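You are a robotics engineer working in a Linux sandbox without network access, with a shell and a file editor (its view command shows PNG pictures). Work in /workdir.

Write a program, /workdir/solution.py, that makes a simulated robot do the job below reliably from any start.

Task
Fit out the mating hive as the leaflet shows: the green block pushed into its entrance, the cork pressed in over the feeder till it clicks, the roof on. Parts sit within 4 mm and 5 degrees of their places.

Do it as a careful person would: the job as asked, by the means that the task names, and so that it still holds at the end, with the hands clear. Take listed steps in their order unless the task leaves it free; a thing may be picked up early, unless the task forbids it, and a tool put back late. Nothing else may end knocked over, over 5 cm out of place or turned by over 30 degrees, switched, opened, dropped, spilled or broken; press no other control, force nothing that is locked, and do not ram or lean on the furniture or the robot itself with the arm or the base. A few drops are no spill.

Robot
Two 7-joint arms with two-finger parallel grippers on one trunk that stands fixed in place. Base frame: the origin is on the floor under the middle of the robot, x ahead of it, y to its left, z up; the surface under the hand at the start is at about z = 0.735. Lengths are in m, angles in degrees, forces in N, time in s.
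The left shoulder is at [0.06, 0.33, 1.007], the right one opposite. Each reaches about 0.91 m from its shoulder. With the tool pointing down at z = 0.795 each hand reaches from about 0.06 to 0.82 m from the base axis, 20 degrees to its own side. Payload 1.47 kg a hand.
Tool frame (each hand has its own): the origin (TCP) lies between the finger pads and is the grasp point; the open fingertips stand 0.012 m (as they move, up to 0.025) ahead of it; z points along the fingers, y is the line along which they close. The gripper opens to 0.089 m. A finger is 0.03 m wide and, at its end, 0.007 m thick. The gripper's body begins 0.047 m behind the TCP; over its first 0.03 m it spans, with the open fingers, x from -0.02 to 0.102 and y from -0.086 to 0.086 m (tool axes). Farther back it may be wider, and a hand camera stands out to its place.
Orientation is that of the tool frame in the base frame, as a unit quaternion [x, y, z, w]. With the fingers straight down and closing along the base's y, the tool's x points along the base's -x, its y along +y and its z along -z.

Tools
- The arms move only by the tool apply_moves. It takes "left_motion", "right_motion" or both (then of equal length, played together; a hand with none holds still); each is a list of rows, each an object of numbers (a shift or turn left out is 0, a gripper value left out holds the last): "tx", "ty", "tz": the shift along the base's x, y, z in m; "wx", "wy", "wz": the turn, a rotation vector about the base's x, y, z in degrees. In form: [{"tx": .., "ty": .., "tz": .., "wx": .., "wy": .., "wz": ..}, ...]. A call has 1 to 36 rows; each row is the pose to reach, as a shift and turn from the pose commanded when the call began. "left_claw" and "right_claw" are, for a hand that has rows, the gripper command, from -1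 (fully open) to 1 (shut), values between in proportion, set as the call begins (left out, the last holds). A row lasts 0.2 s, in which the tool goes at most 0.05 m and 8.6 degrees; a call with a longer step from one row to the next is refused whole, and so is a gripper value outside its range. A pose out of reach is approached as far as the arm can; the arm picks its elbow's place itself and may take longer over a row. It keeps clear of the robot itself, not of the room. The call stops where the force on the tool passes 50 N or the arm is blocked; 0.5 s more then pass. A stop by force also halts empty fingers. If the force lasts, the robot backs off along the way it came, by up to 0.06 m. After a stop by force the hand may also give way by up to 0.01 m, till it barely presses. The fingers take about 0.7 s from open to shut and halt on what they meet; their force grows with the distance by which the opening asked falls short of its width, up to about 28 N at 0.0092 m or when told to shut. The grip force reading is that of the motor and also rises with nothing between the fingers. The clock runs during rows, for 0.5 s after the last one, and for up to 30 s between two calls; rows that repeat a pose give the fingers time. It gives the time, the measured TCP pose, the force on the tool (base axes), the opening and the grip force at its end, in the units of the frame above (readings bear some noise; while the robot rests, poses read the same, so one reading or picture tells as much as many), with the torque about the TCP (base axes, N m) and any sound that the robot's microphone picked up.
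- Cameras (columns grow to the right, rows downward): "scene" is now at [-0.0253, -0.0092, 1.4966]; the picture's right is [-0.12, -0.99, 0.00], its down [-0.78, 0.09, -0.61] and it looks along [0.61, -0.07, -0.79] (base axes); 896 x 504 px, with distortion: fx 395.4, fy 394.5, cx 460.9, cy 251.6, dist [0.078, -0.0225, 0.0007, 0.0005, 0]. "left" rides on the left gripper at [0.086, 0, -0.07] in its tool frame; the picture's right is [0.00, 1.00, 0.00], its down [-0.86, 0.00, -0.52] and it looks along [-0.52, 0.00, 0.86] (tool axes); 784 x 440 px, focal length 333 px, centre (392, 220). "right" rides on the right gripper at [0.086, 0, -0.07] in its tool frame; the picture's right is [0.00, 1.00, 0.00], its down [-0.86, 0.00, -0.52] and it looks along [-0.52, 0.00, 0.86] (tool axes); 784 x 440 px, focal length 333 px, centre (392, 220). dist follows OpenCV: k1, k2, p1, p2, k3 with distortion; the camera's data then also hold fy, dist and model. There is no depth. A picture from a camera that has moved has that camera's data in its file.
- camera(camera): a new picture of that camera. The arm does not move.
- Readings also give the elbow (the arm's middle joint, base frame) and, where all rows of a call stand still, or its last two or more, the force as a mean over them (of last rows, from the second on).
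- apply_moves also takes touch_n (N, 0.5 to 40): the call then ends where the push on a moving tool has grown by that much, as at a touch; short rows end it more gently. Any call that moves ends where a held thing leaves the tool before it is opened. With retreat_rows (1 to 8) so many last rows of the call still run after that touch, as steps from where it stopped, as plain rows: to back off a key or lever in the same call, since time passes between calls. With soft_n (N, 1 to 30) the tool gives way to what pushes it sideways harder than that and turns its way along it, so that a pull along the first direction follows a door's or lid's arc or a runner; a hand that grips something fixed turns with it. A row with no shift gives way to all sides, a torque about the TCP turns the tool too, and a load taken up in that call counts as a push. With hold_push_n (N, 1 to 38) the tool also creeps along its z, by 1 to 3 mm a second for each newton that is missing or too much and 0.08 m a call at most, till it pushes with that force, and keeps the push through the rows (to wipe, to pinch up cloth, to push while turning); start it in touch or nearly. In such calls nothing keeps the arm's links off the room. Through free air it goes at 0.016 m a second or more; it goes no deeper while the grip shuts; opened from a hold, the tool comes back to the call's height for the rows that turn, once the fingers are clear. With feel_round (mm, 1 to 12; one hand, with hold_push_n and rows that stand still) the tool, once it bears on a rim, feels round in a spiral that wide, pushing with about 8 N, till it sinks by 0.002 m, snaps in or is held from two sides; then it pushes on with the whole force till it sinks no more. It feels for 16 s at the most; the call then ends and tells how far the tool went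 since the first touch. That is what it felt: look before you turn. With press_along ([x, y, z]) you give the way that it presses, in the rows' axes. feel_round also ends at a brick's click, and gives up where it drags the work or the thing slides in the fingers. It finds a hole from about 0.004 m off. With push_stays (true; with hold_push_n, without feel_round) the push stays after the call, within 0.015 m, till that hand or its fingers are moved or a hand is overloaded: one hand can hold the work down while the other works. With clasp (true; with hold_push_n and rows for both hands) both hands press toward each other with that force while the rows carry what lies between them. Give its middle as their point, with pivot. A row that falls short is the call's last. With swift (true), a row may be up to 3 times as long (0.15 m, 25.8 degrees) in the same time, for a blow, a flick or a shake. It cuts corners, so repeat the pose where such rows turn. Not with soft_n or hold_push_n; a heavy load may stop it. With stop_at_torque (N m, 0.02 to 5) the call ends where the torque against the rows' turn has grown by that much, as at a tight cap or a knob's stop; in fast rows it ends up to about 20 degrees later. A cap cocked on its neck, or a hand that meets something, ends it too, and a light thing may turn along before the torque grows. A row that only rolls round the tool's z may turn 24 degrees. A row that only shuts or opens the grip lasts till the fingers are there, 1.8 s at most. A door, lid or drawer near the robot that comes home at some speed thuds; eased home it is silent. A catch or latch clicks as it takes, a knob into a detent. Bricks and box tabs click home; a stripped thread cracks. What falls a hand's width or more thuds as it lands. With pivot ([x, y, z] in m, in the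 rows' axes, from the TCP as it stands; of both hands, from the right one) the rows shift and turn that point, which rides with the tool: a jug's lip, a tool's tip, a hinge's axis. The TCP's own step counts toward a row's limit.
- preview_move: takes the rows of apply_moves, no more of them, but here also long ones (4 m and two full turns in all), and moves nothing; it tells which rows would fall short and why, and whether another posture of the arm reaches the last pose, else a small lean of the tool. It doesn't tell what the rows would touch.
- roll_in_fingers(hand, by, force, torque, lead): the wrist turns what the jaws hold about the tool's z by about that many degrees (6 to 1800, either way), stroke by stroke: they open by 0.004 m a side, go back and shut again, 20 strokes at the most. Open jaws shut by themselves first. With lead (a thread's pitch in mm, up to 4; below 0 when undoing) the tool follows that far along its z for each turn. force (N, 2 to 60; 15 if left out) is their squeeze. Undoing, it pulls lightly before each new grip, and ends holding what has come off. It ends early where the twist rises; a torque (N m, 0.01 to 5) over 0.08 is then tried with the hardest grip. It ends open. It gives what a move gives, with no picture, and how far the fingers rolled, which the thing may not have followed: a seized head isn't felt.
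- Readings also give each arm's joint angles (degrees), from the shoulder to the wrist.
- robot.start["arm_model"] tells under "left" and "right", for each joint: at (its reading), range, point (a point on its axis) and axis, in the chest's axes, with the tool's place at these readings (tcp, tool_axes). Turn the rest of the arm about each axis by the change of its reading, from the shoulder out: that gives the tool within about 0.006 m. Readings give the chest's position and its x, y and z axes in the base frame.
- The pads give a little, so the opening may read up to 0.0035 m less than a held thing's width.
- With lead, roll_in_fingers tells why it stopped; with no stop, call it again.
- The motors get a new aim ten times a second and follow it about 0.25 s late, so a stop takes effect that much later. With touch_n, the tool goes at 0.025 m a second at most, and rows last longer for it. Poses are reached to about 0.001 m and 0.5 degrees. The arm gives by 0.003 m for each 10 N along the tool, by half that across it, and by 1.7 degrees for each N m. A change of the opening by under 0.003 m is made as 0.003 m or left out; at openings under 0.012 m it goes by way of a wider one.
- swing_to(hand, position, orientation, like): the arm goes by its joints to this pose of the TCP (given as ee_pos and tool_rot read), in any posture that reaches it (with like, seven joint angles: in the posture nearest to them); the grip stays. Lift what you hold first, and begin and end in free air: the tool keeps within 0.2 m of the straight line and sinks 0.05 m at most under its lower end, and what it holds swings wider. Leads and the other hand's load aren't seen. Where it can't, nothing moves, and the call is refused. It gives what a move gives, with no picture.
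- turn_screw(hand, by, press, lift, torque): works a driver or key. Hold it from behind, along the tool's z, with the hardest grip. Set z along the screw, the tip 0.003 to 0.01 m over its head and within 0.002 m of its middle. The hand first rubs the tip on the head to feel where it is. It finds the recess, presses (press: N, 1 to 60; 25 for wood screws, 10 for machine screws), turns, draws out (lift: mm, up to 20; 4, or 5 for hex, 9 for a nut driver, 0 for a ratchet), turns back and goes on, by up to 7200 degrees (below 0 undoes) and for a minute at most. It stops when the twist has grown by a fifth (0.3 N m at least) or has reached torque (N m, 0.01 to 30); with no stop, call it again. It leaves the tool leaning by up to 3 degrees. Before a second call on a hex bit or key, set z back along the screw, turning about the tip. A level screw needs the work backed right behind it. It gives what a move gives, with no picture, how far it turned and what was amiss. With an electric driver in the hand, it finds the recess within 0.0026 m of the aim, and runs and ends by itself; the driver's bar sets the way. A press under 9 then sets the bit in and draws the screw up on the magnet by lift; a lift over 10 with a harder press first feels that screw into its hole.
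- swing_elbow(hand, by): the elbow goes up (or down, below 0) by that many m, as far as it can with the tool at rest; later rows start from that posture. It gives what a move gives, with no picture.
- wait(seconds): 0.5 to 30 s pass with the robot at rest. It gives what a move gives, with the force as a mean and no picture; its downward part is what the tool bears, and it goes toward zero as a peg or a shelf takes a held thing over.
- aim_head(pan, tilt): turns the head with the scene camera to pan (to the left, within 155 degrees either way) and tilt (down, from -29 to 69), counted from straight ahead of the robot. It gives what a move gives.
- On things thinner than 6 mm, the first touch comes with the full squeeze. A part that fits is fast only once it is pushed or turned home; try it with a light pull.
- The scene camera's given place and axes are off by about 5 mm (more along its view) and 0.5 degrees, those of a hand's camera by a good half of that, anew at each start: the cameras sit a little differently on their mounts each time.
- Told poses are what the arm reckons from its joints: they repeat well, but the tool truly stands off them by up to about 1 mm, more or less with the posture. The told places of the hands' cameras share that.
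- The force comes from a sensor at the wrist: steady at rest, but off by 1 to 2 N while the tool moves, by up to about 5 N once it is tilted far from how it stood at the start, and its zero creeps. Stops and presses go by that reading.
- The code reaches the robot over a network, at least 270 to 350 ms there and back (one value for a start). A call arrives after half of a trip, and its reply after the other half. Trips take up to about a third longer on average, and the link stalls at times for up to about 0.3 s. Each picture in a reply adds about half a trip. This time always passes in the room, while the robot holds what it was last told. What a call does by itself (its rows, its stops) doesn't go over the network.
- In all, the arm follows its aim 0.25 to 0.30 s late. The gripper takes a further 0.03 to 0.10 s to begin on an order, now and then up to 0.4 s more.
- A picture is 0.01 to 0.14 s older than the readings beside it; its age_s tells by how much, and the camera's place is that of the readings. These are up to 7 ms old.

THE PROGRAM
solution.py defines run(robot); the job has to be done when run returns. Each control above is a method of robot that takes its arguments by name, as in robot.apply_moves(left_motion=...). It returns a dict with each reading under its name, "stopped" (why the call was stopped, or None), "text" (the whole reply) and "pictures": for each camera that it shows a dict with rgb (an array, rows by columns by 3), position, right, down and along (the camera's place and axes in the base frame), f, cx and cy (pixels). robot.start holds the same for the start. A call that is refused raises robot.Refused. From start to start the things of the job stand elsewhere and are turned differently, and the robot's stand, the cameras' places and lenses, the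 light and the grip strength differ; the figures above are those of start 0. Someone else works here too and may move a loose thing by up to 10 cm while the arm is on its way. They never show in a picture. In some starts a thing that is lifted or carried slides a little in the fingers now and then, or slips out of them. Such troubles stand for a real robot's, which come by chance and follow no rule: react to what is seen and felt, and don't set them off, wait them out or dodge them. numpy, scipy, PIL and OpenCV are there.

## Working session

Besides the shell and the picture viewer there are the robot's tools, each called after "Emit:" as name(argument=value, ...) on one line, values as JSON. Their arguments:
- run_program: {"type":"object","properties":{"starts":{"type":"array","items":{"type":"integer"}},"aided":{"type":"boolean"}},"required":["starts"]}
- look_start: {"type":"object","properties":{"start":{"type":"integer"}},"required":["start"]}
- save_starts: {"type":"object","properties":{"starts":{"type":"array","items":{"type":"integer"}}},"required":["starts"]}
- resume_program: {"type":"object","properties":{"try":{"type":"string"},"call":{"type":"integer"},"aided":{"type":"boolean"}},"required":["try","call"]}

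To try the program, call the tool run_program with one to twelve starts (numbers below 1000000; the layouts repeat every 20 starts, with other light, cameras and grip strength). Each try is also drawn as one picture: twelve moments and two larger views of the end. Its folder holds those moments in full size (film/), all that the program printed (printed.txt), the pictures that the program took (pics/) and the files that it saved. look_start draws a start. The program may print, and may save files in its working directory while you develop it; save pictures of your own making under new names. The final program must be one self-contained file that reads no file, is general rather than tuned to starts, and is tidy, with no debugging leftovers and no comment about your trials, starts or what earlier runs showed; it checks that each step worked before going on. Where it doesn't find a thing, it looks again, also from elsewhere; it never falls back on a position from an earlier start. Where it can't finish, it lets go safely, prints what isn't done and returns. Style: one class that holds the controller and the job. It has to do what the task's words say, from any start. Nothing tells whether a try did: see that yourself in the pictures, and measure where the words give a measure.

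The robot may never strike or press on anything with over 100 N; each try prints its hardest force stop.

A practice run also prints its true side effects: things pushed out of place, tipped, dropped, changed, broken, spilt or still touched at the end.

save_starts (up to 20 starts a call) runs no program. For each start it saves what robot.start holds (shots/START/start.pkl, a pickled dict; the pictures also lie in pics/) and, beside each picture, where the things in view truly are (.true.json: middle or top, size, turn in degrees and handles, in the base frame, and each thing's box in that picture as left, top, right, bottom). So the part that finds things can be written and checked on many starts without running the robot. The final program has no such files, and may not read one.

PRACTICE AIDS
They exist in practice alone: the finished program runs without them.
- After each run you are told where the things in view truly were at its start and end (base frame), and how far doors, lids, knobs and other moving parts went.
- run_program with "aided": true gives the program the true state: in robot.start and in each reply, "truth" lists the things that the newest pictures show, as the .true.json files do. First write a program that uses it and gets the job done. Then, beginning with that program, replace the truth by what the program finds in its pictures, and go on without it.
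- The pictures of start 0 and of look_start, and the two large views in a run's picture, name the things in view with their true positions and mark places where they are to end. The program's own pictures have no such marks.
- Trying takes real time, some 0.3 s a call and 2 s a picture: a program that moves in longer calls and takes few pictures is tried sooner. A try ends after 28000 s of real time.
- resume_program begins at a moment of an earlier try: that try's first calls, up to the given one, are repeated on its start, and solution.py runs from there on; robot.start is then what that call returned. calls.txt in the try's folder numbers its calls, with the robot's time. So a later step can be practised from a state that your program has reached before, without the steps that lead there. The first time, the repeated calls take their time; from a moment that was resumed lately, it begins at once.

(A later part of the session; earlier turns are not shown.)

Emit:
run_program(starts=[10], aided=true)

```text
start 10: the program ran to its end; ended at 135 s after 79 calls; force stops 0; side effects: none; picture: runs/003_start10/film.png
truly, at the start (base frame, m): hive box middle [0.489, -0.181, 0.798], turned -94.0 degrees; wax frame middle [0.48, 0.194, 0.801], turned -90.0 degrees; wax frame middle [0.48, 0.152, 0.801], turned -90.0 degrees; wax frame middle [0.48, 0.11, 0.801], turned -90.0 degrees; wax frame middle [0.48, 0.068, 0.801], turned -90.0 degrees; queen excluder middle [0.48, 0.022, 0.796], turned -90.0 degrees; feeder tub middle [0.298, 0.225, 0.786], turned -1.0 degrees; entrance block middle [0.327, 0.076, 0.746], turned 157.0 degrees; crown board middle [0.289, -0.204, 0.747], turned -102.0 degrees; hive roof middle [0.418, -0.461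, 0.776], turned 6.0 degrees; cork middle [0.333, -0.052, 0.747], turned -156.0 degrees; hive leaflet middle [0.728, -0.137, 0.868], turned -94.0 degrees
truly, at the end (base frame, m): hive box middle [0.502, -0.181, 0.798], turned -93.0 degrees; wax frame middle [0.48, 0.194, 0.801], turned -90.0 degrees; wax frame middle [0.48, 0.152, 0.801], turned -90.0 degrees; wax frame middle [0.48, 0.11, 0.801], turned -90.0 degrees; wax frame middle [0.48, 0.068, 0.801], turned -90.0 degrees; queen excluder middle [0.48, 0.022, 0.796], turned -90.0 degrees; feeder tub middle [0.298, 0.225, 0.786], turned -1.0 degrees; entrance block middle [0.327, 0.076, 0.746], turned 157.0 degrees; crown board middle [0.289, -0.204, 0.747], turned -102.0 degrees; hive roof middle [0.418, -0.461, 0.776], turned 6.0 degrees; cork middle [0.333, -0.052, 0.747], turned -156.0 degrees
[-0.3, 0.0, 0.1] w 0.0274 [74.8, -21.6, -37.3, 119.9, -13.1, 77.9, -47.7]
right t=124.9 [ 0.4  -0.13  1.05] err [ 0.2 -1.  -0.6] 0.16 None F [0.0, 0.2, 0.1] w 0.0 [74.8, -21.6, -37.3, 119.9, -13.1, 77.9, -47.7]
right t=127.4 [ 0.4  -0.06  1.13] err [ 0.2 -0.1  0.1] 0.16 None F [-0.2, -0.4, 0.0] w 0.027 [77.7, -9.2, -35.1, 98.0, -5.3, 89.5, -47.0]
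right t=130.4 [ 0.4 -0.3  1.1] err [ 0.3 -1.3 -0.3] 0.16 None F [-0.2, 0.0, 0.2] w 0.0889 [65.7, -39.2, -40.8, 118.6, -24.4, 92.9, -59.4]
swing right 134.2 [0.4004, -0.3005, 1.1001] [-28.9, -29.7, 24.7, 119.8, 11.9, 87.4, 82.3] 
{'stopped': None, 'text': 'right hand would fall short: row 2, 3 (row 2: the arm is stretched; short by 0.212 m and 0.0 degrees; another posture of the arm reaches the last pose)', 'right hand would fall short': 'row 2, 3 (row 2: the arm is stretched; short by 0.212 m and 0.0 degrees; another posture of the arm reaches the last pose)', 'truth': [{'name': 'hive box', 'centre': [0.502, -0.181, 0.798], 'size': [0.228, 0.176, 0.126], 'yaw': -93.0, 'tilt': 0, 'foot_top_z': [0.735, 0.861]}, {'name': 'wax frame', 'centre': [0.48, 0.194, 0.801], 'size': [0.016, 0.12, 0.096], 'yaw': -90.0, 'tilt': 0, 'foot_top_z': [0.753, 0.849]}, {'name': 'wax frame', 'centre': [0.48, 0.152, 0.801], 'size': [0.016, 0.12, 0.096], 'yaw': -90.0, 'tilt': 0, 'foot_top_z': [0.753, 0.849]}, {'name': 'wax frame', 'centre': [0.48, 0.11, 0.801], 'size': [0.016, 0.12, 0.096], 'yaw': -90.0, 'tilt': 0, 'foot_top_z': [0.753, 0.849]}, {'name': 'wax frame', 'centre': [0.48, 0.068, 0.801], 'size': [0.016, 0.12, 0.096], 'yaw': -90.0, 'tilt': 0, 'foot_top_z': [0.753, 0.849]}, {'name': 'queen excluder', 'centre': [0.48, 0.022, 0.796], 'size': [0.004, 0.102, 0.103], 'yaw': -90.0, 'tilt': 0, 'foot_top_z': [0.745, 0.848]}, {'name': 'feeder tub', 'centre': [0.298, 0.225, 0.786], 'size': [0.046, 0.1, 0.102], 'yaw': -1.0, 'tilt': 0, 'foot_top_z': [0.735, 0.837]}, {'name': 'entrance block', 'centre': [0.327, 0.076, 0.746], 'size': [0.058, 0.038, 0.022], 'yaw': 157.0, 'tilt': 0, 'foot_top_z': [0.735, 0.757]}, {'name': 'crown board', 'centre': [0.289, -0.204, 0.747], 'size': [0.212, 0.12, 0.024], 'yaw':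 -102.0, 'tilt': 0, 'foot_top_z': [0.735, 0.759]}, {'name': 'hive roof', 'centre': [0.418, -0.461, 0.776], 'size': [0.256, 0.166, 0.082], 'yaw': 6.0, 'tilt': 0, 'foot_top_z': [0.735, 0.817]}, {'name': 'cork', 'centre': [0.333, -0.052, 0.747], 'size': [0.03, 0.03, 0.024], 'yaw': -156.0, 'tilt': 0, 'foot_top_z': [0.735, 0.759]}], 'pictures': {}}
```

```bash
cd /workdir; cat > dev/lg.py <<'E'
import pickle,cv2,numpy as np,glob
from scipy.spatial.transform import Rotation as Rot
def load(run):
    d=glob.glob(f'/workdir/runs/{int(run):03d}_*')[0]
    L=pickle.load(open(d+'/log.pkl','rb'))
    for n,kw,o in L:
        for c,p in o['pictures'].items(): p['rgb']=cv2.imdecode(p['rgb'],1)
    return L
def mont(ims,out,cols=2,sc=1):
    ims=[cv2.resize(np.ascontiguousarray(i),None,fx=sc,fy=sc,interpolation=cv2.INTER_CUBIC if sc>1 else cv2.INTER_AREA) for i in ims]
    h=max(i.shape[0] for i in ims);w=max(i.shape[1] for i in ims)
    M=np.zeros(((len(ims)+cols-1)//cols*h,cols*w,3),np.uint8)
    for k,i in enumerate(ims): M[k//cols*h:k//cols*h+i.shape[0],k%cols*w:k%cols*w+i.shape[1]]=i
    cv2.imwrite('/workdir/pics/'+out,M[...,::-1])
def tag(im,t):
    im=np.ascontiguousarray(im).copy(); cv2.putText(im,str(t),(5,28),0,1,(255,255,0),2); return im
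E
cd dev; python3 - <<'E'
from lg import *
L=load(3); ims=[]
for i,(n,kw,o) in enumerate(L):
    if n=='camera':
        h=kw['camera'];p=o['pictures'][h]
        r=o if h+'_ee_pos' in o else last
        R=Rot.from_quat(r[h+'_tool_rot']).as_matrix()
        hv=[t['centre'][:2] for t in o['truth'] if t['name']=='hive box']
        print(i,h[0],r is o,(R.T@(p['position']-r[h+'_ee_pos'])*1000).round(1),(R.T@p['along']).round(4),p['age_s'],r[h+'_contact_force'],hv,np.round(r[h+'_joint angles']).astype(int))
        ims.append(tag(p['rgb'],i))
    elif 'left_ee_pos' in o: last=o
print(L[3][2].keys())
mont(ims[:24],'a.png',4,0.5)
mont([i[::-1,::-1] for i in ims[24:]],'b.png',3,0.66)
E
grep -v "None F \[-\?0\.., -\?[01]\.., -\?[01]\.." ../runs/003*/printed.txt | cut -c1-200
```

```text
3 r False [ 86.4  -0.8 -69.8] [-0.5169 -0.0012  0.856 ] 0.045 [-0.1, -0.6, -0.8] [[0.489, -0.181]] [  28   45  -28   58   22  113 -175]
5 r False [ 86.   -1.3 -70.1] [-5.182e-01 -4.000e-04  8.553e-01] 0.041 [-0.1, -0.1, -0.2] [[0.489, -0.181]] [  51   -1  -32  119    0   62 -161]
7 r False [ 86.2  -0.5 -69.8] [-0.519  -0.0014  0.8548] 0.031 [-0.2, 0.0, 0.0] [[0.489, -0.181]] [  43   12  -34  118    8   49 -175]
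9 r False [ 85.8   0.3 -70.4] [-0.5174 -0.0012  0.8557] 0.028 [0.3, 0.2, -0.2] [[0.489, -0.181]] [  36   -5  -38  118   30   70 -103]
11 r False [ 85.5  -0.1 -70.4] [-5.177e-01  3.000e-04  8.557e-01] 0.031 [-0.1, -0.1, -0.1] [[0.489, -0.181]] [ 38   0 -32 126  14  53 -93]
13 r False [ 86.3   0.9 -69.9] [-5.186e-01 -3.000e-04  8.550e-01] 0.025 [-0.1, 0.4, 0.4] [[0.489, -0.181]] [  9 -26  15 155 -14  22  35]
15 r False [ 86.3   0.9 -70.3] [-0.5175 -0.0011  0.8557] 0.023 [-0.2, 0.7, 0.3] [[0.489, -0.181]] [  1 -21  13 163 -20   7  33]
17 r False [ 86.    1.3 -70.5] [-0.515  -0.0016  0.8572] 0.033 [-0.2, -0.2, -0.3] [[0.489, -0.181]] [ 14  -2   5 119  -2  57  19]
19 r False [ 87.3  -0.1 -69.5] [-0.5178  0.001   0.8554] 0.033 [-0.1, 0.1, 0.2] [[0.489, -0.181]] [ 15   3   9 108 -16  75 115]
22 r False [ 86.7   0.8 -70. ] [-5.169e-01  5.000e-04  8.560e-01] 0.021 [0.0, 0.3, 0.4] [[0.489, -0.181]] [ 94 -96 -61 181 -82  96  92]
25 r False [ 86.9   0.2 -69.6] [-5.165e-01 -8.000e-04  8.563e-01] 0.041 [-0.2, 0.6, 0.7] [[0.489, -0.181]] [  57 -102  -52  153  -74   95   28]
27 r False [ 85.3  -0.4 -70.1] [-0.5163 -0.0015  0.8564] 0.019 [-0.4, 0.1, 0.0] [[0.489, -0.181]] [ 88 -83 -61 138 -70 110 -47]
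30 r False [ 85.9  -0.6 -70.2] [-5.175e-01 -8.000e-04  8.558e-01] 0.034 [0.0, 0.2, 0.5] [[0.489, -0.181]] [  23 -116  -74  170  -81  101 -175]
34 r False [ 86.   -0.7 -70. ] [-0.5177  0.0011  0.8556] 0.033 [-0.3, -0.1, 0.2] [[0.489, -0.181]] [  96    1  -52  149  -23   22 -115]
37 r False [ 86.5  -1.3 -70. ] [-0.5182  0.0009  0.8553] 0.02 [-1.0, 0.1, 0.5] [[0.502, -0.181]] [ 101    0  -74  149  -18   20 -137]
41 l False [ 86.4   0.7 -70.1] [-5.181e-01 -1.000e-04  8.553e-01] 0.028 [-0.1, -0.5, 0.7] [[0.502, -0.181]] [  35   41  -26   70   23  104 -170]
43 l False [ 86.1  -0.4 -70.1] [-5.173e-01 -3.000e-04  8.558e-01] 0.026 [-0.2, 0.3, 0.1] [[0.502, -0.181]] [ 53  -7 -36 126  14  55 -80]
45 l False [ 86.5  -0.5 -70.1] [-5.171e-01  3.000e-04  8.560e-01] 0.023 [0.2, 0.4, 0.2] [[0.502, -0.181]] [ 33 -14  -1 146 -22  31  48]
47 l False [ 86.9  -0.5 -70.8] [-5.166e-01 -4.000e-04  8.562e-01] 0.041 [-0.1, 0.7, 0.2] [[0.502, -0.181]] [ 42  13  13 109 -38  41  68]
49 l False [ 85.9   0.4 -69.8] [-0.5162 -0.0022  0.8565] 0.027 [-0.2, 0.0, 0.1] [[0.502, -0.181]] [ 17  -6  -9 131  16  54  89]
51 l False [ 86.7   0.5 -70.3] [-5.179e-01 -8.000e-04  8.554e-01] 0.024 [0.1, -0.1, 0.6] [[0.502, -0.181]] [ 22 -39   4 161   2  58 115]
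53 l False [ 86.   -0.7 -70.3] [-0.5161 -0.0014  0.8565] 0.055 [0.3, 0.6, 0.0] [[0.502, -0.181]] [ 103 -116  -44  181  -72  118   90]
56 l False [ 86.5  -0.5 -70.1] [-5.166e-01 -1.000e-04  8.562e-01] 0.04 [0.4, 0.3, 0.5] [[0.502, -0.181]] [ 124  -90  -85  165 -107   90   86]
58 l False [ 86.1  -0.2 -70. ] [-0.5171 -0.0011  0.856 ] 0.051 [-0.1, 0.1, 0.4] [[0.502, -0.181]] [126 -90 -82 145 -81  89 -22]
63 l False [ 86.2   0.1 -70. ] [-5.175e-01 -5.000e-04  8.556e-01] 0.041 [-0.3, 0.2, -0.2] [[0.502, -0.181]] [ 95 -56 -46 125  -6  54 140]
65 l False [ 86.3   0.2 -70.1] [-5.172e-01 -7.000e-04  8.559e-01] 0.055 [0.0, 0.4, -0.2] [[0.502, -0.181]] [ 95 -56 -46 125  -6  54 140]
67 l False [ 86.3   0.2 -70.1] [-5.172e-01 -7.000e-04  8.559e-01] 0.03 [0.1, 0.6, -0.2] [[0.502, -0.181]] [ 95 -56 -46 125  -6  54 140]
68 r False [ 85.2  -0.1 -70.5] [-0.5175  0.0012  0.8557] 0.018 [-0.2, 0.1, -0.2] [[0.502, -0.181]] [ 75 -22 -37 120 -13  78 -48]
70 l False [ 86.3   0.2 -70.1] [-5.172e-01 -7.000e-04  8.559e-01] 0.047 [0.0, 0.5, -0.2] [[0.502, -0.181]] [ 95 -56 -46 125  -6  54 140]
71 r False [ 85.2  -0.1 -70.5] [-0.5175  0.0012  0.8557] 0.048 [-0.3, 0.0, 0.1] [[0.502, -0.181]] [ 75 -22 -37 120 -13  78 -48]
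73 l False [ 86.3   0.2 -70.1] [-5.172e-01 -7.000e-04  8.559e-01] 0.033 [0.0, 0.5, -0.3] [[0.502, -0.181]] [ 95 -56 -46 125  -6  54 140]
74 r False [ 85.3  -0.1 -70.5] [-0.5175  0.0012  0.8557] 0.034 [0.0, 0.2, 0.1] [[0.502, -0.181]] [ 75 -22 -37 120 -13  78 -48]
76 l False [ 86.3   0.1 -70.1] [-5.171e-01 -5.000e-04  8.559e-01] 0.043 [0.1, 0.4, -0.1] [[0.502, -0.181]] [ 95 -56 -46 125  -6  54 140]
dict_keys(['stopped', 'text', 'taken', 'truth', 'pictures'])
right t=60.9 [ 0.4351 -0.145   0.8185] err [ 0.6 -0.4  0.6] 0.14 None F [-1.0, 0.1, 0.5] w 0.0889 [100.9, 0.1, -74.2, 149.1, -18.3, 19.5, -136.7]
swing right 134.2 [0.4004, -0.3005, 1.1001] [-28.9, -29.7, 24.7, 119.8, 11.9, 87.4, 82.3] 
{'stopped': None, 'text': 'right hand would fall short: row 2, 3 (row 2: the arm is stretched; short by 0.212 m and 0.0 degrees; another posture of the arm reaches the last pose)', 'right hand would f
```

View /workdir/pics/a.png

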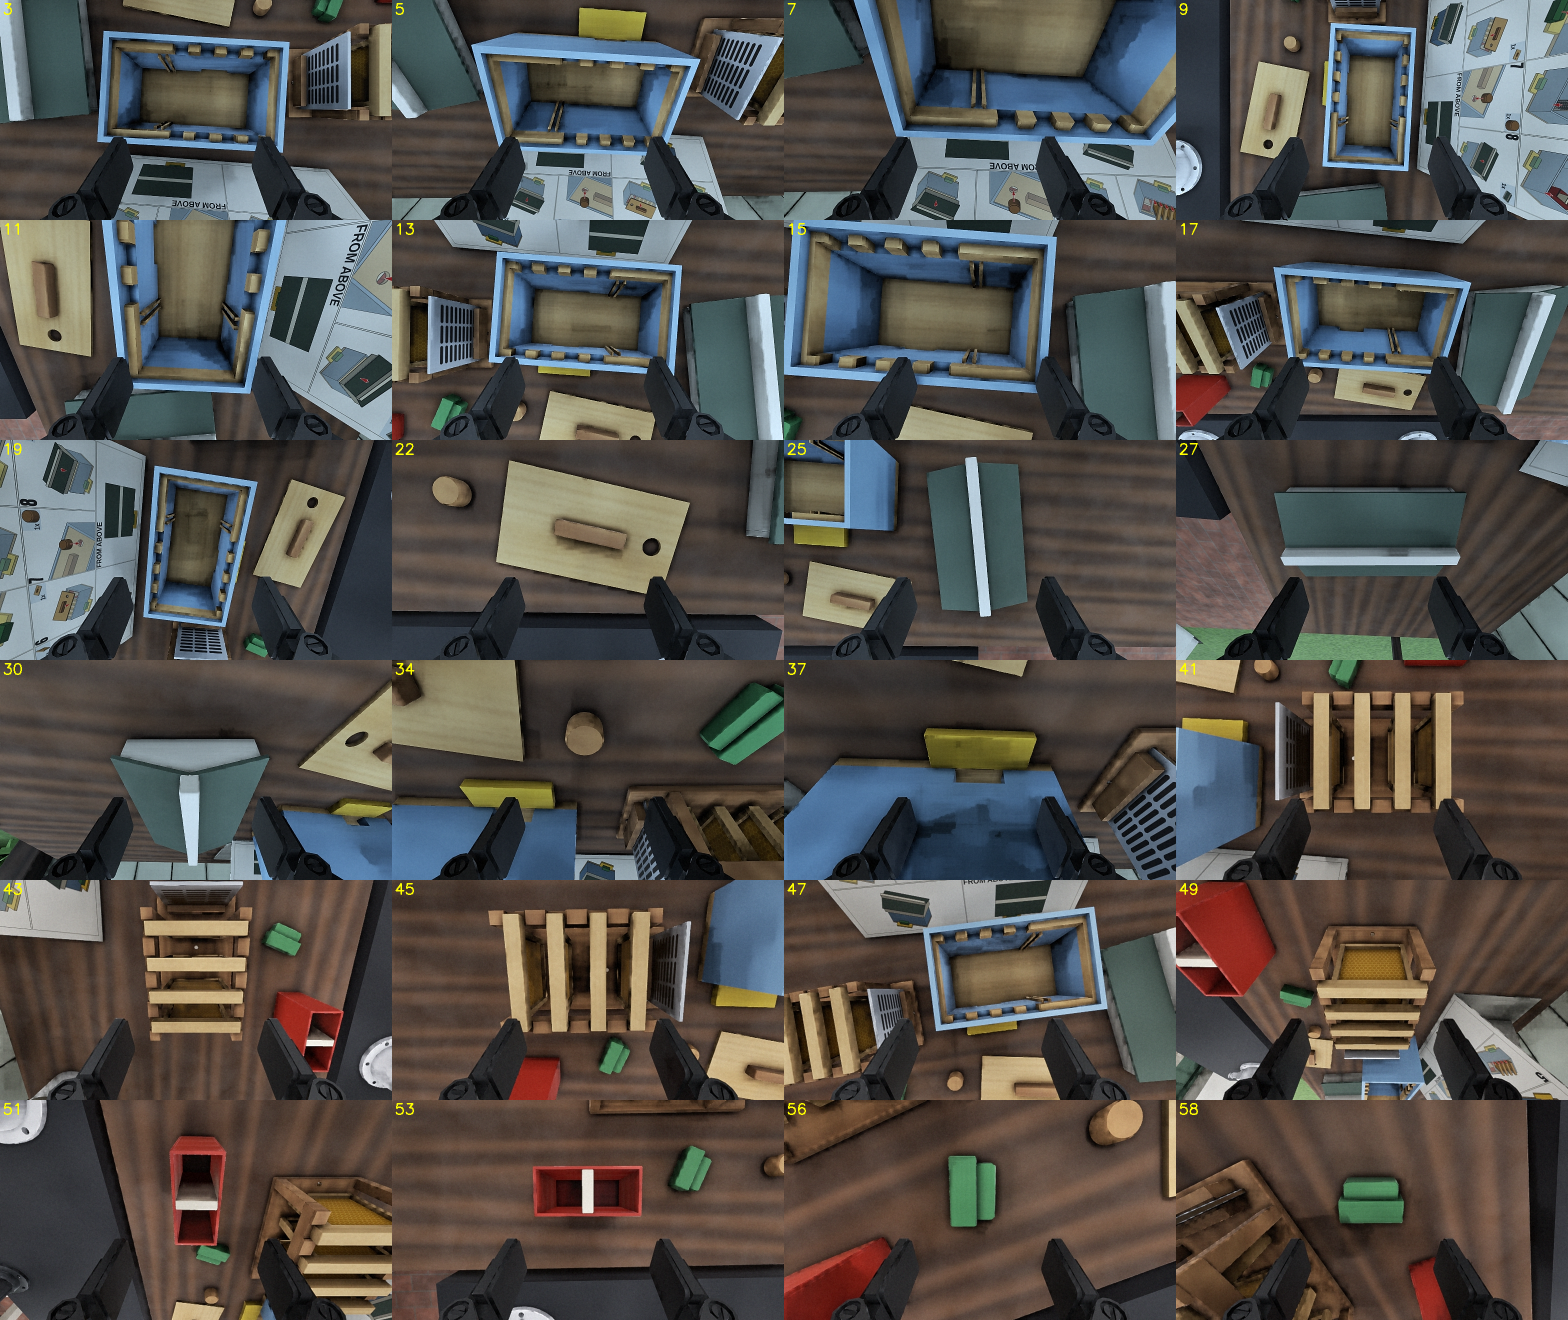

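View /workdir/pics/b.png

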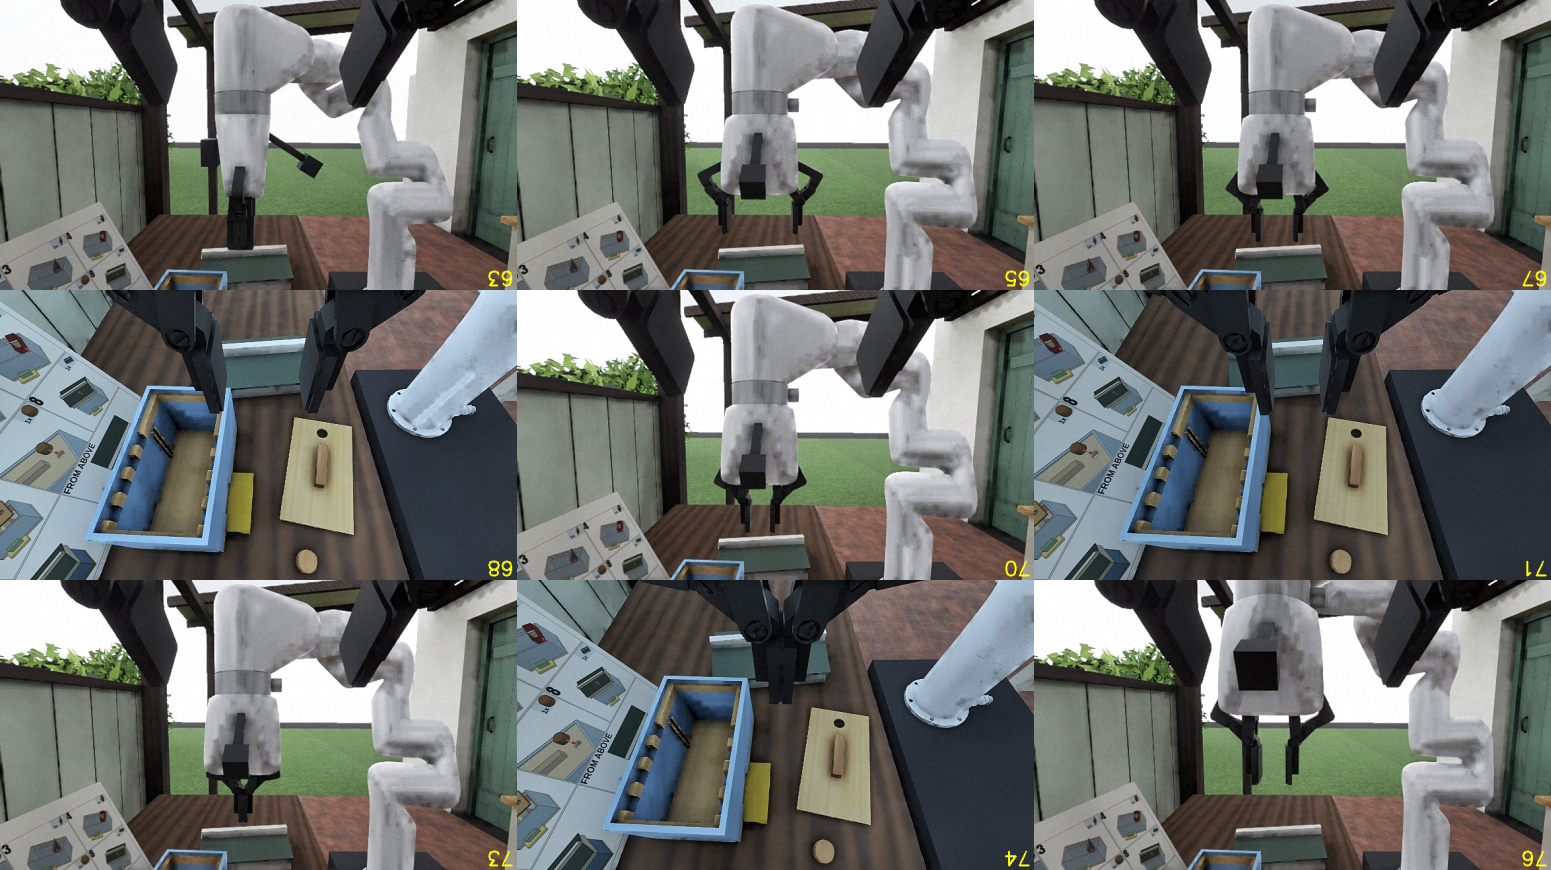

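```bash
cd /workdir/dev; python3 - <<'E'
from lg import *
L=load(3)
def P(i): return list(L[i][2]['pictures'].values())[0]['rgb']
def C(i,x,y,w=200,h=170): return P(i)[y:y+h,x:x+w]
mont([C(7,290,115),C(15,330,20),C(11,200,100),C(11,390,100),C(15,300,170),C(15,0,0)],'a.png',3,2.6)
mont([C(37,270,110,250,170),C(30,210,130,250,170),C(56,280,95,250,170),C(58,280,120,250,170),C(49,270,90,250,170),C(34,280,60,250,170),C(63,300,50,250,170)[::-1,::-1],C(76,300,110,250,170)[::-1,::-1],C(65,300,70,250,170)[::-1,::-1]],'b.png',3,2.1)
E
```

```text
(no output)
```

View /workdir/pics/a.png

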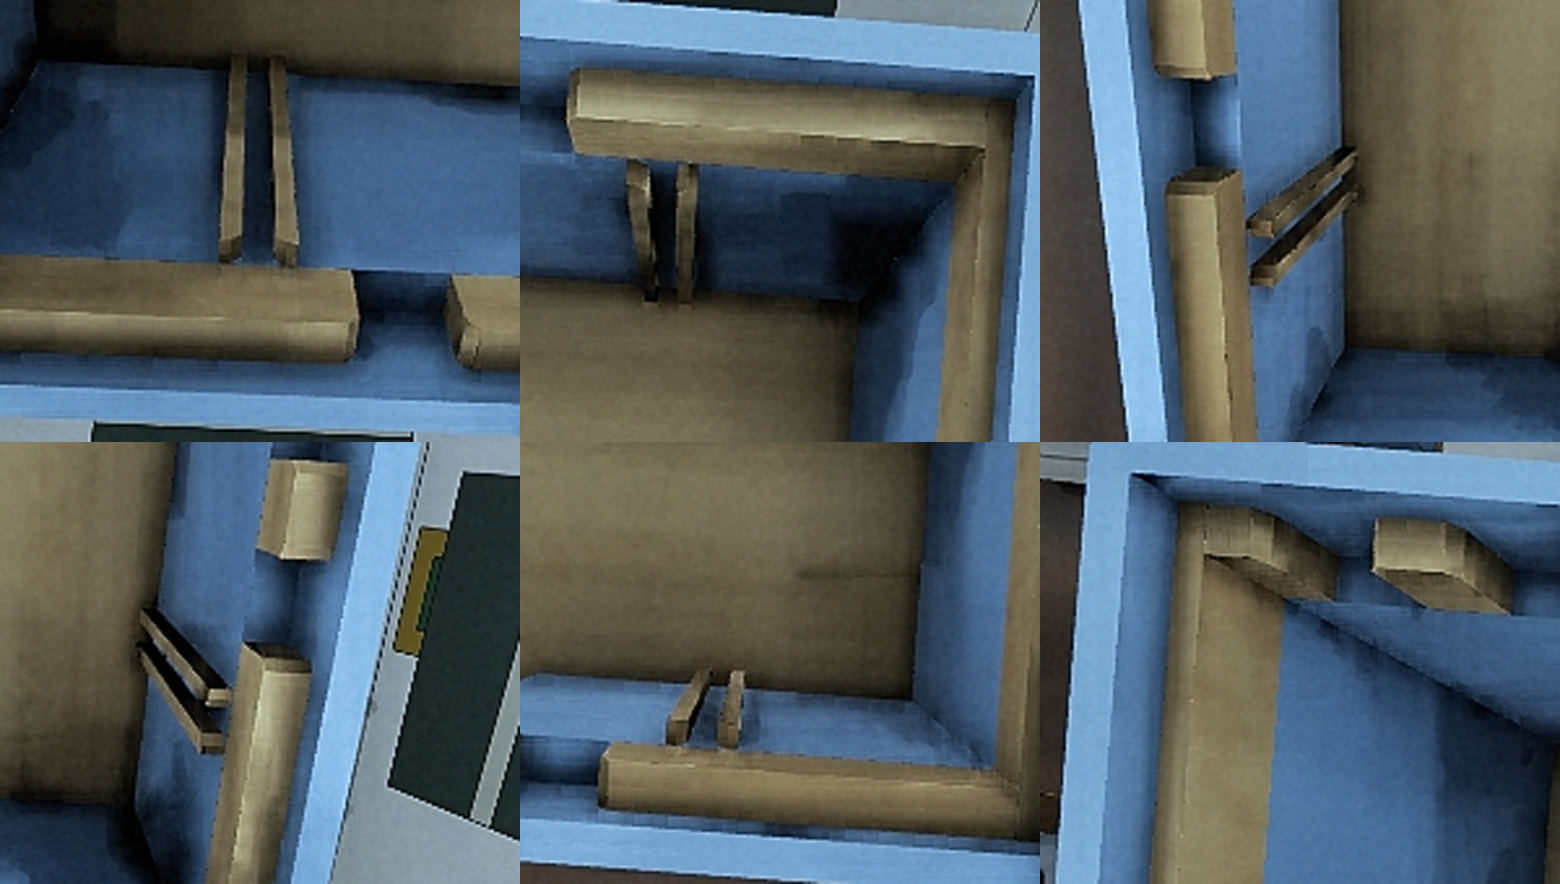

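View /workdir/pics/b.png

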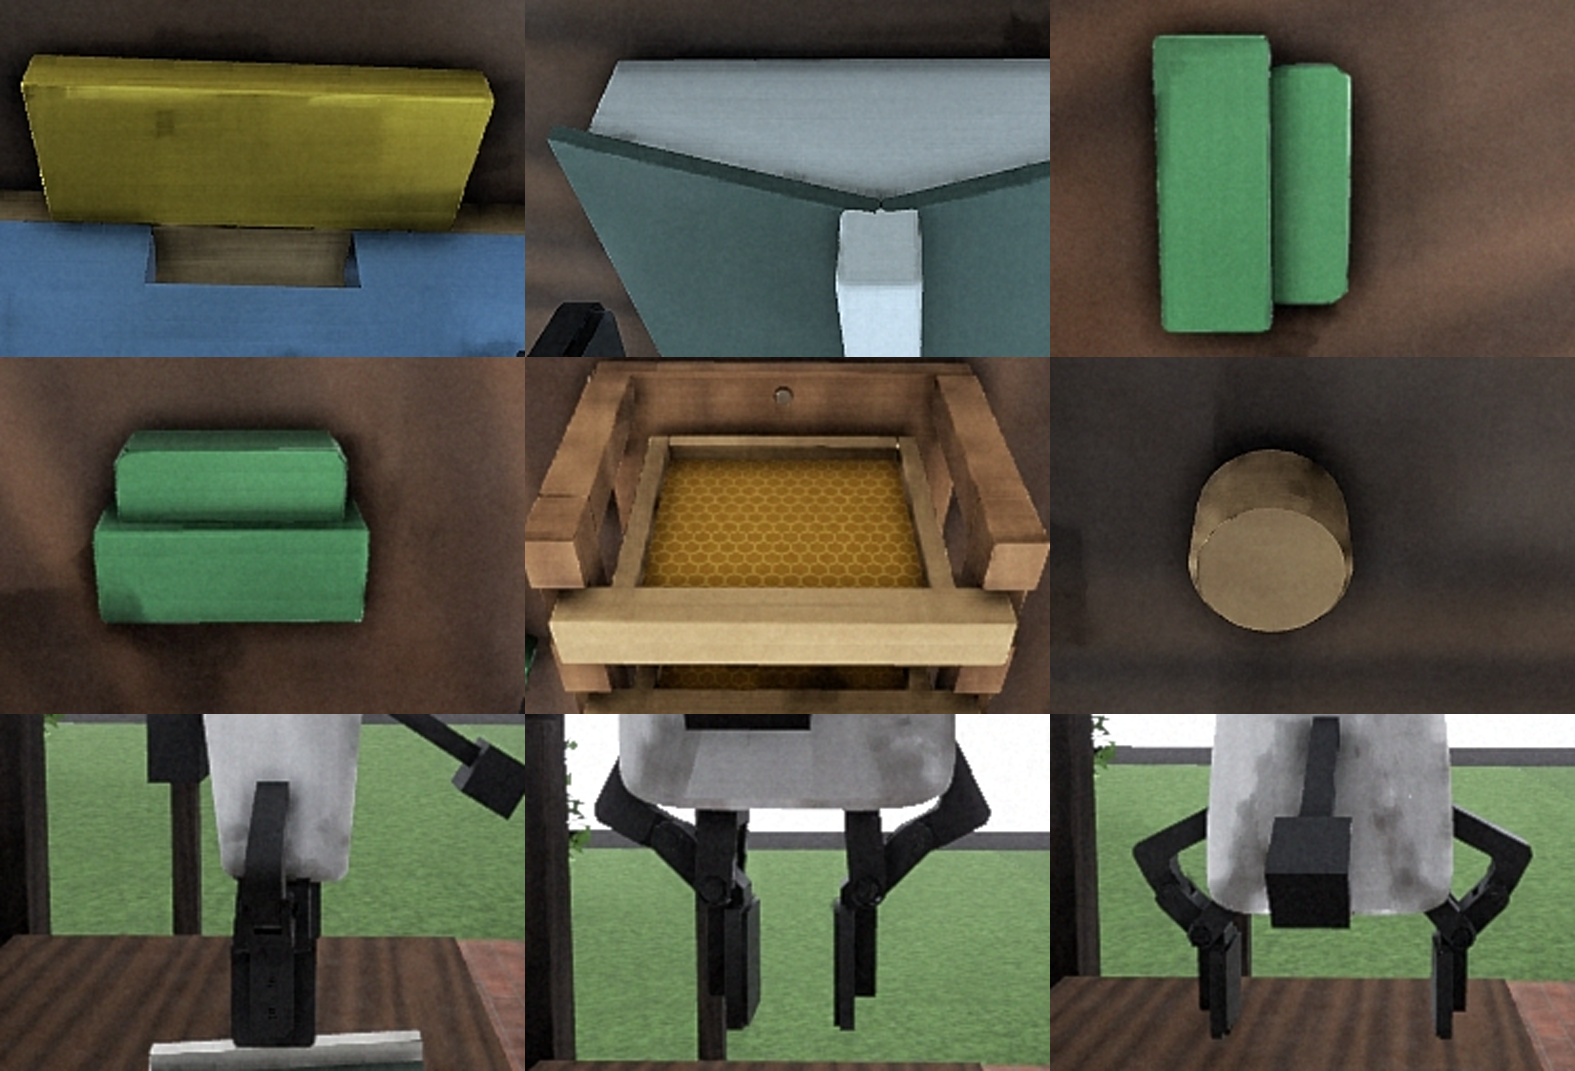

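```bash
cd /workdir/dev; cat > meas.py <<'E'
import numpy as np, cv2
from scipy.spatial import ConvexHull
from scipy.spatial.transform import Rotation as Rot
from scipy.optimize import least_squares
from types import SimpleNamespace as NS
from lg import *
def pose(p=(0,0,0),R=np.eye(3)):
    T=np.eye(4);T[:3,:3]=R;T[:3,3]=p;return T
def nudge(v): return pose(v[:3],Rot.from_rotvec(v[3:]).as_matrix())
def flat(x,y,yaw,z=0.735): return nudge(np.array([x,y,z,0,0,np.radians(yaw)]))
inv=np.linalg.inv
def ap(T,p): return p@T[:3,:3].T+T[:3,3]
def box(x0,x1,y0,y1,z0,z1): return np.array([[x,y,z] for x in(x0,x1) for y in(y0,y1) for z in(z0,z1)],float)
def shape(solids,sp=4):
    N=[];D=[];first=[];col=[];S=[];off=0
    for c,v in solids:
        eq=ConvexHull(v).equations; _,k=np.unique(eq.round(4)+0.,axis=0,return_index=True); eq=eq[k]
        first.append(len(D)); N+=list(eq[:,:3]); D+=list(-eq[:,3]/1000); col+=[c]*len(eq)
        on=np.abs(v@eq[:,:3].T+eq[:,3])<1e-3
        for a in range(len(v)):
            for b in range(a):
                if (on[a]&on[b]).sum()>=2:
                    n=max(1,int(np.linalg.norm(v[a]-v[b])/sp))
                    S+=[(a+off,b+off,(k+.5)/n) for k in range(n)]
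        off+=len(v)
    S=np.array(S);V=np.vstack([v for c,v in solids])/1000;a=S[:,0].astype(int);b=S[:,1].astype(int);f=S[:,2:]
    t=V[b]-V[a]
    return NS(n=np.array(N),d=np.array(D),first=np.array(first),col=np.array(col),a=a,b=b,f=f,pts=V[a]+f*t,tan=t/np.linalg.norm(t,axis=1)[:,None])
def cast(s,o,dirs):
    den=dirs@s.n.T; den[np.abs(den)<1e-12]=1e-12
    t=(s.d-s.n@o)/den
    tin=np.where(den<0,t,-np.inf)
    en=np.maximum.reduceat(tin,s.first,axis=1); le=np.minimum.reduceat(np.where(den>0,t,np.inf),s.first,axis=1)
    dep=np.where((en<le)&(en>0),en,np.inf).min(1)
    return dep,np.where(np.isfinite(dep),(tin==dep[:,None]).argmax(1),-1)
def camT(p):
    R=np.c_[p['right'],p['down'],p['along']]; return pose(p['position'],Rot.from_matrix(R).as_matrix())
def proj(X): return X[:,:2]/X[:,2:]*333+[391.5,219.5]
def rays(uv): return np.c_[(np.atleast_2d(uv)-[391.5,219.5])/333,np.ones(len(np.atleast_2d(uv)))]
def visible(s,T,gap=1.5):
    X=ap(T,s.pts);uv=proj(X);t=proj(ap(T,s.pts+1e-4*s.tan))-uv;t/=np.linalg.norm(t,axis=1)[:,None];n=np.c_[-t[:,1],t[:,0]]
    Ti=inv(T);c=lambda q:cast(s,Ti[:3,3],rays(q)@Ti[:3,:3].T)
    d0,f0=c(uv-0.05*n);d1,f1=c(uv+0.05*n);_,g0=c(uv-gap*n);_,g1=c(uv+gap*n)
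    same=lambda a,b:np.where((a<0)|(b<0),a==b,(s.col[a]==s.col[b])&((s.n[a]*s.n[b]).sum(1)>0.9))
    ok=(X[:,2]>0.02)&(uv>8).all(1)&(uv<[776,432]).all(1)&(np.minimum(d0,d1)>X[:,2]-0.001)&~same(f0,f1)&same(f0,g0)&same(f1,g1)
    return np.flatnonzero(ok),uv[ok],n[ok]
def edges(im,uv,n,R):
    s=np.arange(-R-1,R+1.01,0.25);t=np.c_[n[:,1],-n[:,0]];pr=0
    for k in(-1.5,-.5,.5,1.5):
        q=(uv[:,None]+s[None,:,None]*n[:,None]+k*t[:,None]).astype(np.float32); pr=pr+cv2.remap(im,q[...,0],q[...,1],cv2.INTER_CUBIC)/4
    g=np.linalg.norm(pr[:,6:]-pr[:,:-6],axis=2);s=s[3:-3]
    pk=(g[:,1:-1]>=g[:,2:])&(g[:,1:-1]>=g[:,:-2])
    sc=g[:,1:-1]*pk*np.exp(-.5*(s[1:-1]/R)**2);k=sc.argmax(1)+1;i=np.arange(len(k))
    a,b,c=g[i,k-1],g[i,k],g[i,k+1]
    return s[k]+0.25*np.clip(.5*(a-c)/(a-2*b+c-1e-9),-1,1),sc.max(1)
def fingermask(rgb):
    m=np.zeros(rgb.shape[:2],np.uint8)
    for sg in(1,-1): cv2.fillPoly(m,[np.array([[392+sg*x,y] for x,y in[(130,262),(105,320),(130,440),(320,440),(180,270)]])],1)
    return m>0
def view(L,i):
    n,kw,o=L[i];h=kw['camera'];p=o['pictures'][h]
    r=[x[2] for x in L[:i] if 'left_ee_pos' in x[2]][-1]
    return NS(i=i,h=h,rgb=p['rgb'],im=cv2.GaussianBlur(p['rgb'].astype(np.float32),(0,0),0.6),T=camT(p),tool=pose(r[h+'_ee_pos'],Rot.from_quat(r[h+'_tool_rot']).as_matrix()),mask=fingermask(p['rgb']),truth=o.get('truth'))
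def overlay(v,s,T,sc=2,crop=None):
    k,uv,n=visible(s,T,0.3);im=cv2.resize(v.rgb,None,fx=sc,fy=sc,interpolation=cv2.INTER_CUBIC)
    for q in uv: cv2.circle(im,tuple(np.round(((q+.5)*sc-.5)*16).astype(int)),14,(255,0,255),-1,cv2.LINE_AA,4)
    if crop:
        a=np.maximum(0,(uv.min(0)-crop)*sc).astype(int);b=((uv.max(0)+crop)*sc).astype(int);im=im[a[1]:b[1],a[0]:b[0]]
    return im
def fit(model,par,free,views,Tfun,x0,Rs=(8,4,2,2),prior=None,sp=4):
    """model(par)->solids; Tfun(x,j)->object in camera j"""
    par=dict(par);x=np.array(x0,float)
    for R in Rs:
        s=shape(model(NS(**par)),sp);M=[]
        for j,v in enumerate(views):
            k,uv,n=visible(s,Tfun(x,j));ok=~v.mask[uv[:,1].astype(int),uv[:,0].astype(int)];k,uv,n=k[ok],uv[ok],n[ok]
            e,g=edges(v.im,uv,n,R);ok=g>8
            M.append((k[ok],(uv+e[:,None]*n)[ok],n[ok],np.minimum(1,g[ok]/50)))
        p0=np.array([par[f] for f in free])
        def res(z):
            V=np.vstack([v for c,v in model(NS(**{**par,**dict(zip(free,z[len(x):]*1000))}))])/1000;P=V[s.a]+s.f*(V[s.b]-V[s.a])
            r=[((proj(ap(Tfun(z[:len(x)],j),P[k]))-q)*n).sum(1)*w for j,(k,q,n,w) in enumerate(M)]
            r.append((z[len(x):]*1000-p0)*0.02)
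            if prior: r.append(prior(z[:len(x)]))
            return np.concatenate(r)
        o=least_squares(res,np.r_[x,p0/1000],loss='cauchy',f_scale=R/6,x_scale=1e-3,max_nfev=25)
        par.update(zip(free,o.x[len(x):]*1000));x=o.x[:len(x)]
    print('n',len(o.fun),'med',np.median(np.abs(o.fun)).round(3),{f:round(float(par[f]),2) for f in free})
    return par,x
def show(T): return np.r_[T[:3,3]*1000,Rot.from_matrix(T[:3,:3]).as_rotvec(degrees=True)].round(2)
np.set_printoptions(suppress=True,linewidth=160)
E
cat > m1.py <<'E'
from meas import *
import pickle
L=load(3);V=[view(L,i) for i in(3,5,7,9,11,13,15,17,19)]
def rim(p): return [('b',box(-p.a,p.a,-p.b,-p.bi,8,126)),('b',box(-p.a,p.a,p.bi,p.b,8,126)),('b',box(-p.a,-p.ai,-p.b,p.b,8,126)),('b',box(p.ai,p.a,-p.b,p.b,8,126))]
H0=flat(.489,-.181,-94)@pose((0,.02,0))
Tf=lambda x,j: inv(V[j].T@nudge(x[:6]))@H0@nudge(np.r_[x[6:8],0,0,0,x[8]])
par=dict(a=114,b=68,ai=107,bi=61)
par,x=fit(rim,par,[],V,Tf,np.zeros(9),(14,10,6,4))
par,x=fit(rim,par,['a','b','ai','bi'],V,Tf,x,(4,2,2))
print(x*1000)
H=H0@nudge(np.r_[x[6:8],0,0,0,x[8]])
pickle.dump((x,H),open('m1.pkl','wb'))
def tri(obs):
    A=0;b=0
    for j,uv in obs:
        T=inv(Tf(x,j));d=T[:3,:3]@rays(np.array(uv,float))[0];d/=np.linalg.norm(d);M=np.eye(3)-np.outer(d,d);A=A+M;b=b+M@T[:3,3]
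    return (np.linalg.solve(A,b)*1000).round(1)
def onp(j,uv,ax,val):
    T=inv(Tf(x,j));d=T[:3,:3]@rays(np.array(uv,float))[0];return ((T[:3,3]+d*(val/1000-T[ax,3])/d[ax])*1000).round(1)
z=lambda x0,y0,u,v:(x0+u/2.6,y0+v/2.6)
print('ledge end top',tri([(2,z(290,115,348,322)),(6,z(330,20,578-520,116))]))
print('ledge end bottom',tri([(2,z(290,115,352,270)),(6,z(330,20,576-520,154))]))
print('floor corner',tri([(2,z(290,115,38,62)),(6,z(330,20,857-520,302))]))
print('rail tops',onp(2,z(290,115,222,243),1,48),onp(2,z(290,115,242,236),1,48),onp(2,z(290,115,276,236),1,48),onp(2,z(290,115,298,245),1,48),tri([(2,z(290,115,222,243)),(6,z(330,20,697-520,185))]))
E
time python3 m1.py
```

```text
n 3973 med 0.268 {}
n 3663 med 0.172 {'a': 114.02, 'b': 68.08, 'ai': 106.83, 'bi': 60.89}
[ 2.27594154  1.22707868 -5.27556517 -1.82728626  3.0004563   8.37712471  0.12889809 -0.617386    2.81614034]
ledge end top [ 30.1  52.1 117.5]
ledge end bottom [ 28.3  51.  104. ]
floor corner [99.7 48.8 21.3]
rail tops [ 51.1  48.  101.7] [47.6 48.  99.2] [41.5 48.  98.6] [ 37.7  48.  101.3] [ 51.6  47.4 102.7]
real	0m1.703s
user	0m2.231s
sys	0m0.217s
```

```bash
cd /workdir/dev; cat > m2.py <<'E'
from meas import *
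import pickle
L=load(3);V=[view(L,i) for i in(3,5,7,9,11,13,15,17,19,25,34)]
x,H=pickle.load(open('m1.pkl','rb'))
def cham(x0,x1,y0,y1,z0,z1,c0,c1,h):
    pr=[(x0,z0),(x1,z0),(x0+c0,z1),(x1-c1,z1)]+([(x0,z1-h)] if c0 else [])+([(x1,z1-h)] if c1 else [])
    return np.array([[a,y,b] for a,b in pr for y in(y0,y1)],float)
def hive(p):
    S=[('w',box(-114,114,-68,68,0,p.zf)),('y',box(p.lc-p.lw,p.lc+p.lw,-108,-68,0,p.zlb))]
    S+=[('b',box(-114,114,-68,-p.bi,p.zs,126)),('b',box(-114,114,p.bi,68,p.zs,126)),('b',box(-114,-p.ai,-68,68,p.zs,126)),('b',box(p.ai,114,-68,68,p.zs,126))]
    S+=[('b',box(-114,p.ec-p.ew,-68,-p.b2,p.zf,p.zs)),('b',box(p.ec+p.ew,114,-68,-p.b2,p.zf,p.zs)),('b',box(-114,114,-68,-p.b2,p.ez,p.zs)),('b',box(-114,114,p.b2,68,p.zf,p.zs)),('b',box(-114,-p.a2,-68,68,p.zf,p.zs)),('b',box(p.a2,114,-68,68,p.zf,p.zs))]
    S+=[('w',box(-p.ai,-p.a2,-p.bi,p.bi,p.zs,p.zl)),('w',box(p.a2,p.ai,-p.bi,p.bi,p.zs,p.zl))]
    e=[-p.ai]+[p.n0+k*p.pitch+s*p.nw for k in range(4) for s in(-1,1)]+[p.ai]
    for s in(1,-1):
        for k in range(5): S.append(('w',cham(e[2*k],e[2*k+1],s*p.b2,s*p.bi,p.zs,p.zl,p.nc*(k>0),p.nc*(k<4),p.nh)))
        S.append(('w',cham(p.xr-p.rg-p.rt,p.xr-p.rg,s*p.ry,s*p.b2,p.zf,p.rz,0,p.rc,p.rh)))
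        S.append(('w',cham(p.xr+p.rg,p.xr+p.rg+p.rt,s*p.ry,s*p.b2,p.zf,p.rz,p.rc,0,p.rh)))
    return S
par=dict(zf=8,zlb=8,lc=-34,lw=40,ec=-34,ew=24,ez=22,ai=107,bi=61,a2=99,b2=53,zs=102,zl=117,n0=-82,pitch=33,nw=9,nc=2,nh=2,xr=44,rg=3,rt=4,ry=47,rz=90,rc=2,rh=3)
if __name__=='__main__':
    Tf=lambda x,j: inv(V[j].T@nudge(x[:6]))@H@nudge(np.r_[x[6:8],0,0,0,x[8]])
    x[6:]=0
    def onp(j,uv,ax,val):
        T=inv(Tf(x,j));d=T[:3,:3]@rays(np.array(uv,float))[0];return ((T[:3,3]+d*(val/1000-T[ax,3])/d[ax])*1000).round(1)
    z=lambda x0,y0,u,v:(x0+u/2.6,y0+v/2.6)
    print(onp(2,z(290,115,38,62),2,8),onp(2,z(290,115,231,57),2,8),onp(2,z(290,115,247,57),2,8),onp(2,z(290,115,269,57),2,8),onp(2,z(290,115,285,57),2,8))
    print(onp(2,z(290,115,348,322),1,53),onp(2,z(290,115,352,270),1,53),onp(2,z(290,115,450,276),1,53),onp(4,z(200,100,1256-1040,286),1,-53))
    s=shape(hive(NS(**par)),2)
    mont([overlay(V[j],s,Tf(x,j),1.7,5) for j in(1,7,6,4)],'a.png')
E
python3 m2.py
```

```text
[102.6  54.3   8. ] [51.4 50.   8. ] [47.2 49.8  8. ] [41.3 49.4  8. ] [37.1 49.2  8. ]
[ 29.6  53.  116.4] [ 27.5  53.  101. ] [  9.6  53.  101.6] [ 54.7 -53.   94. ]
```

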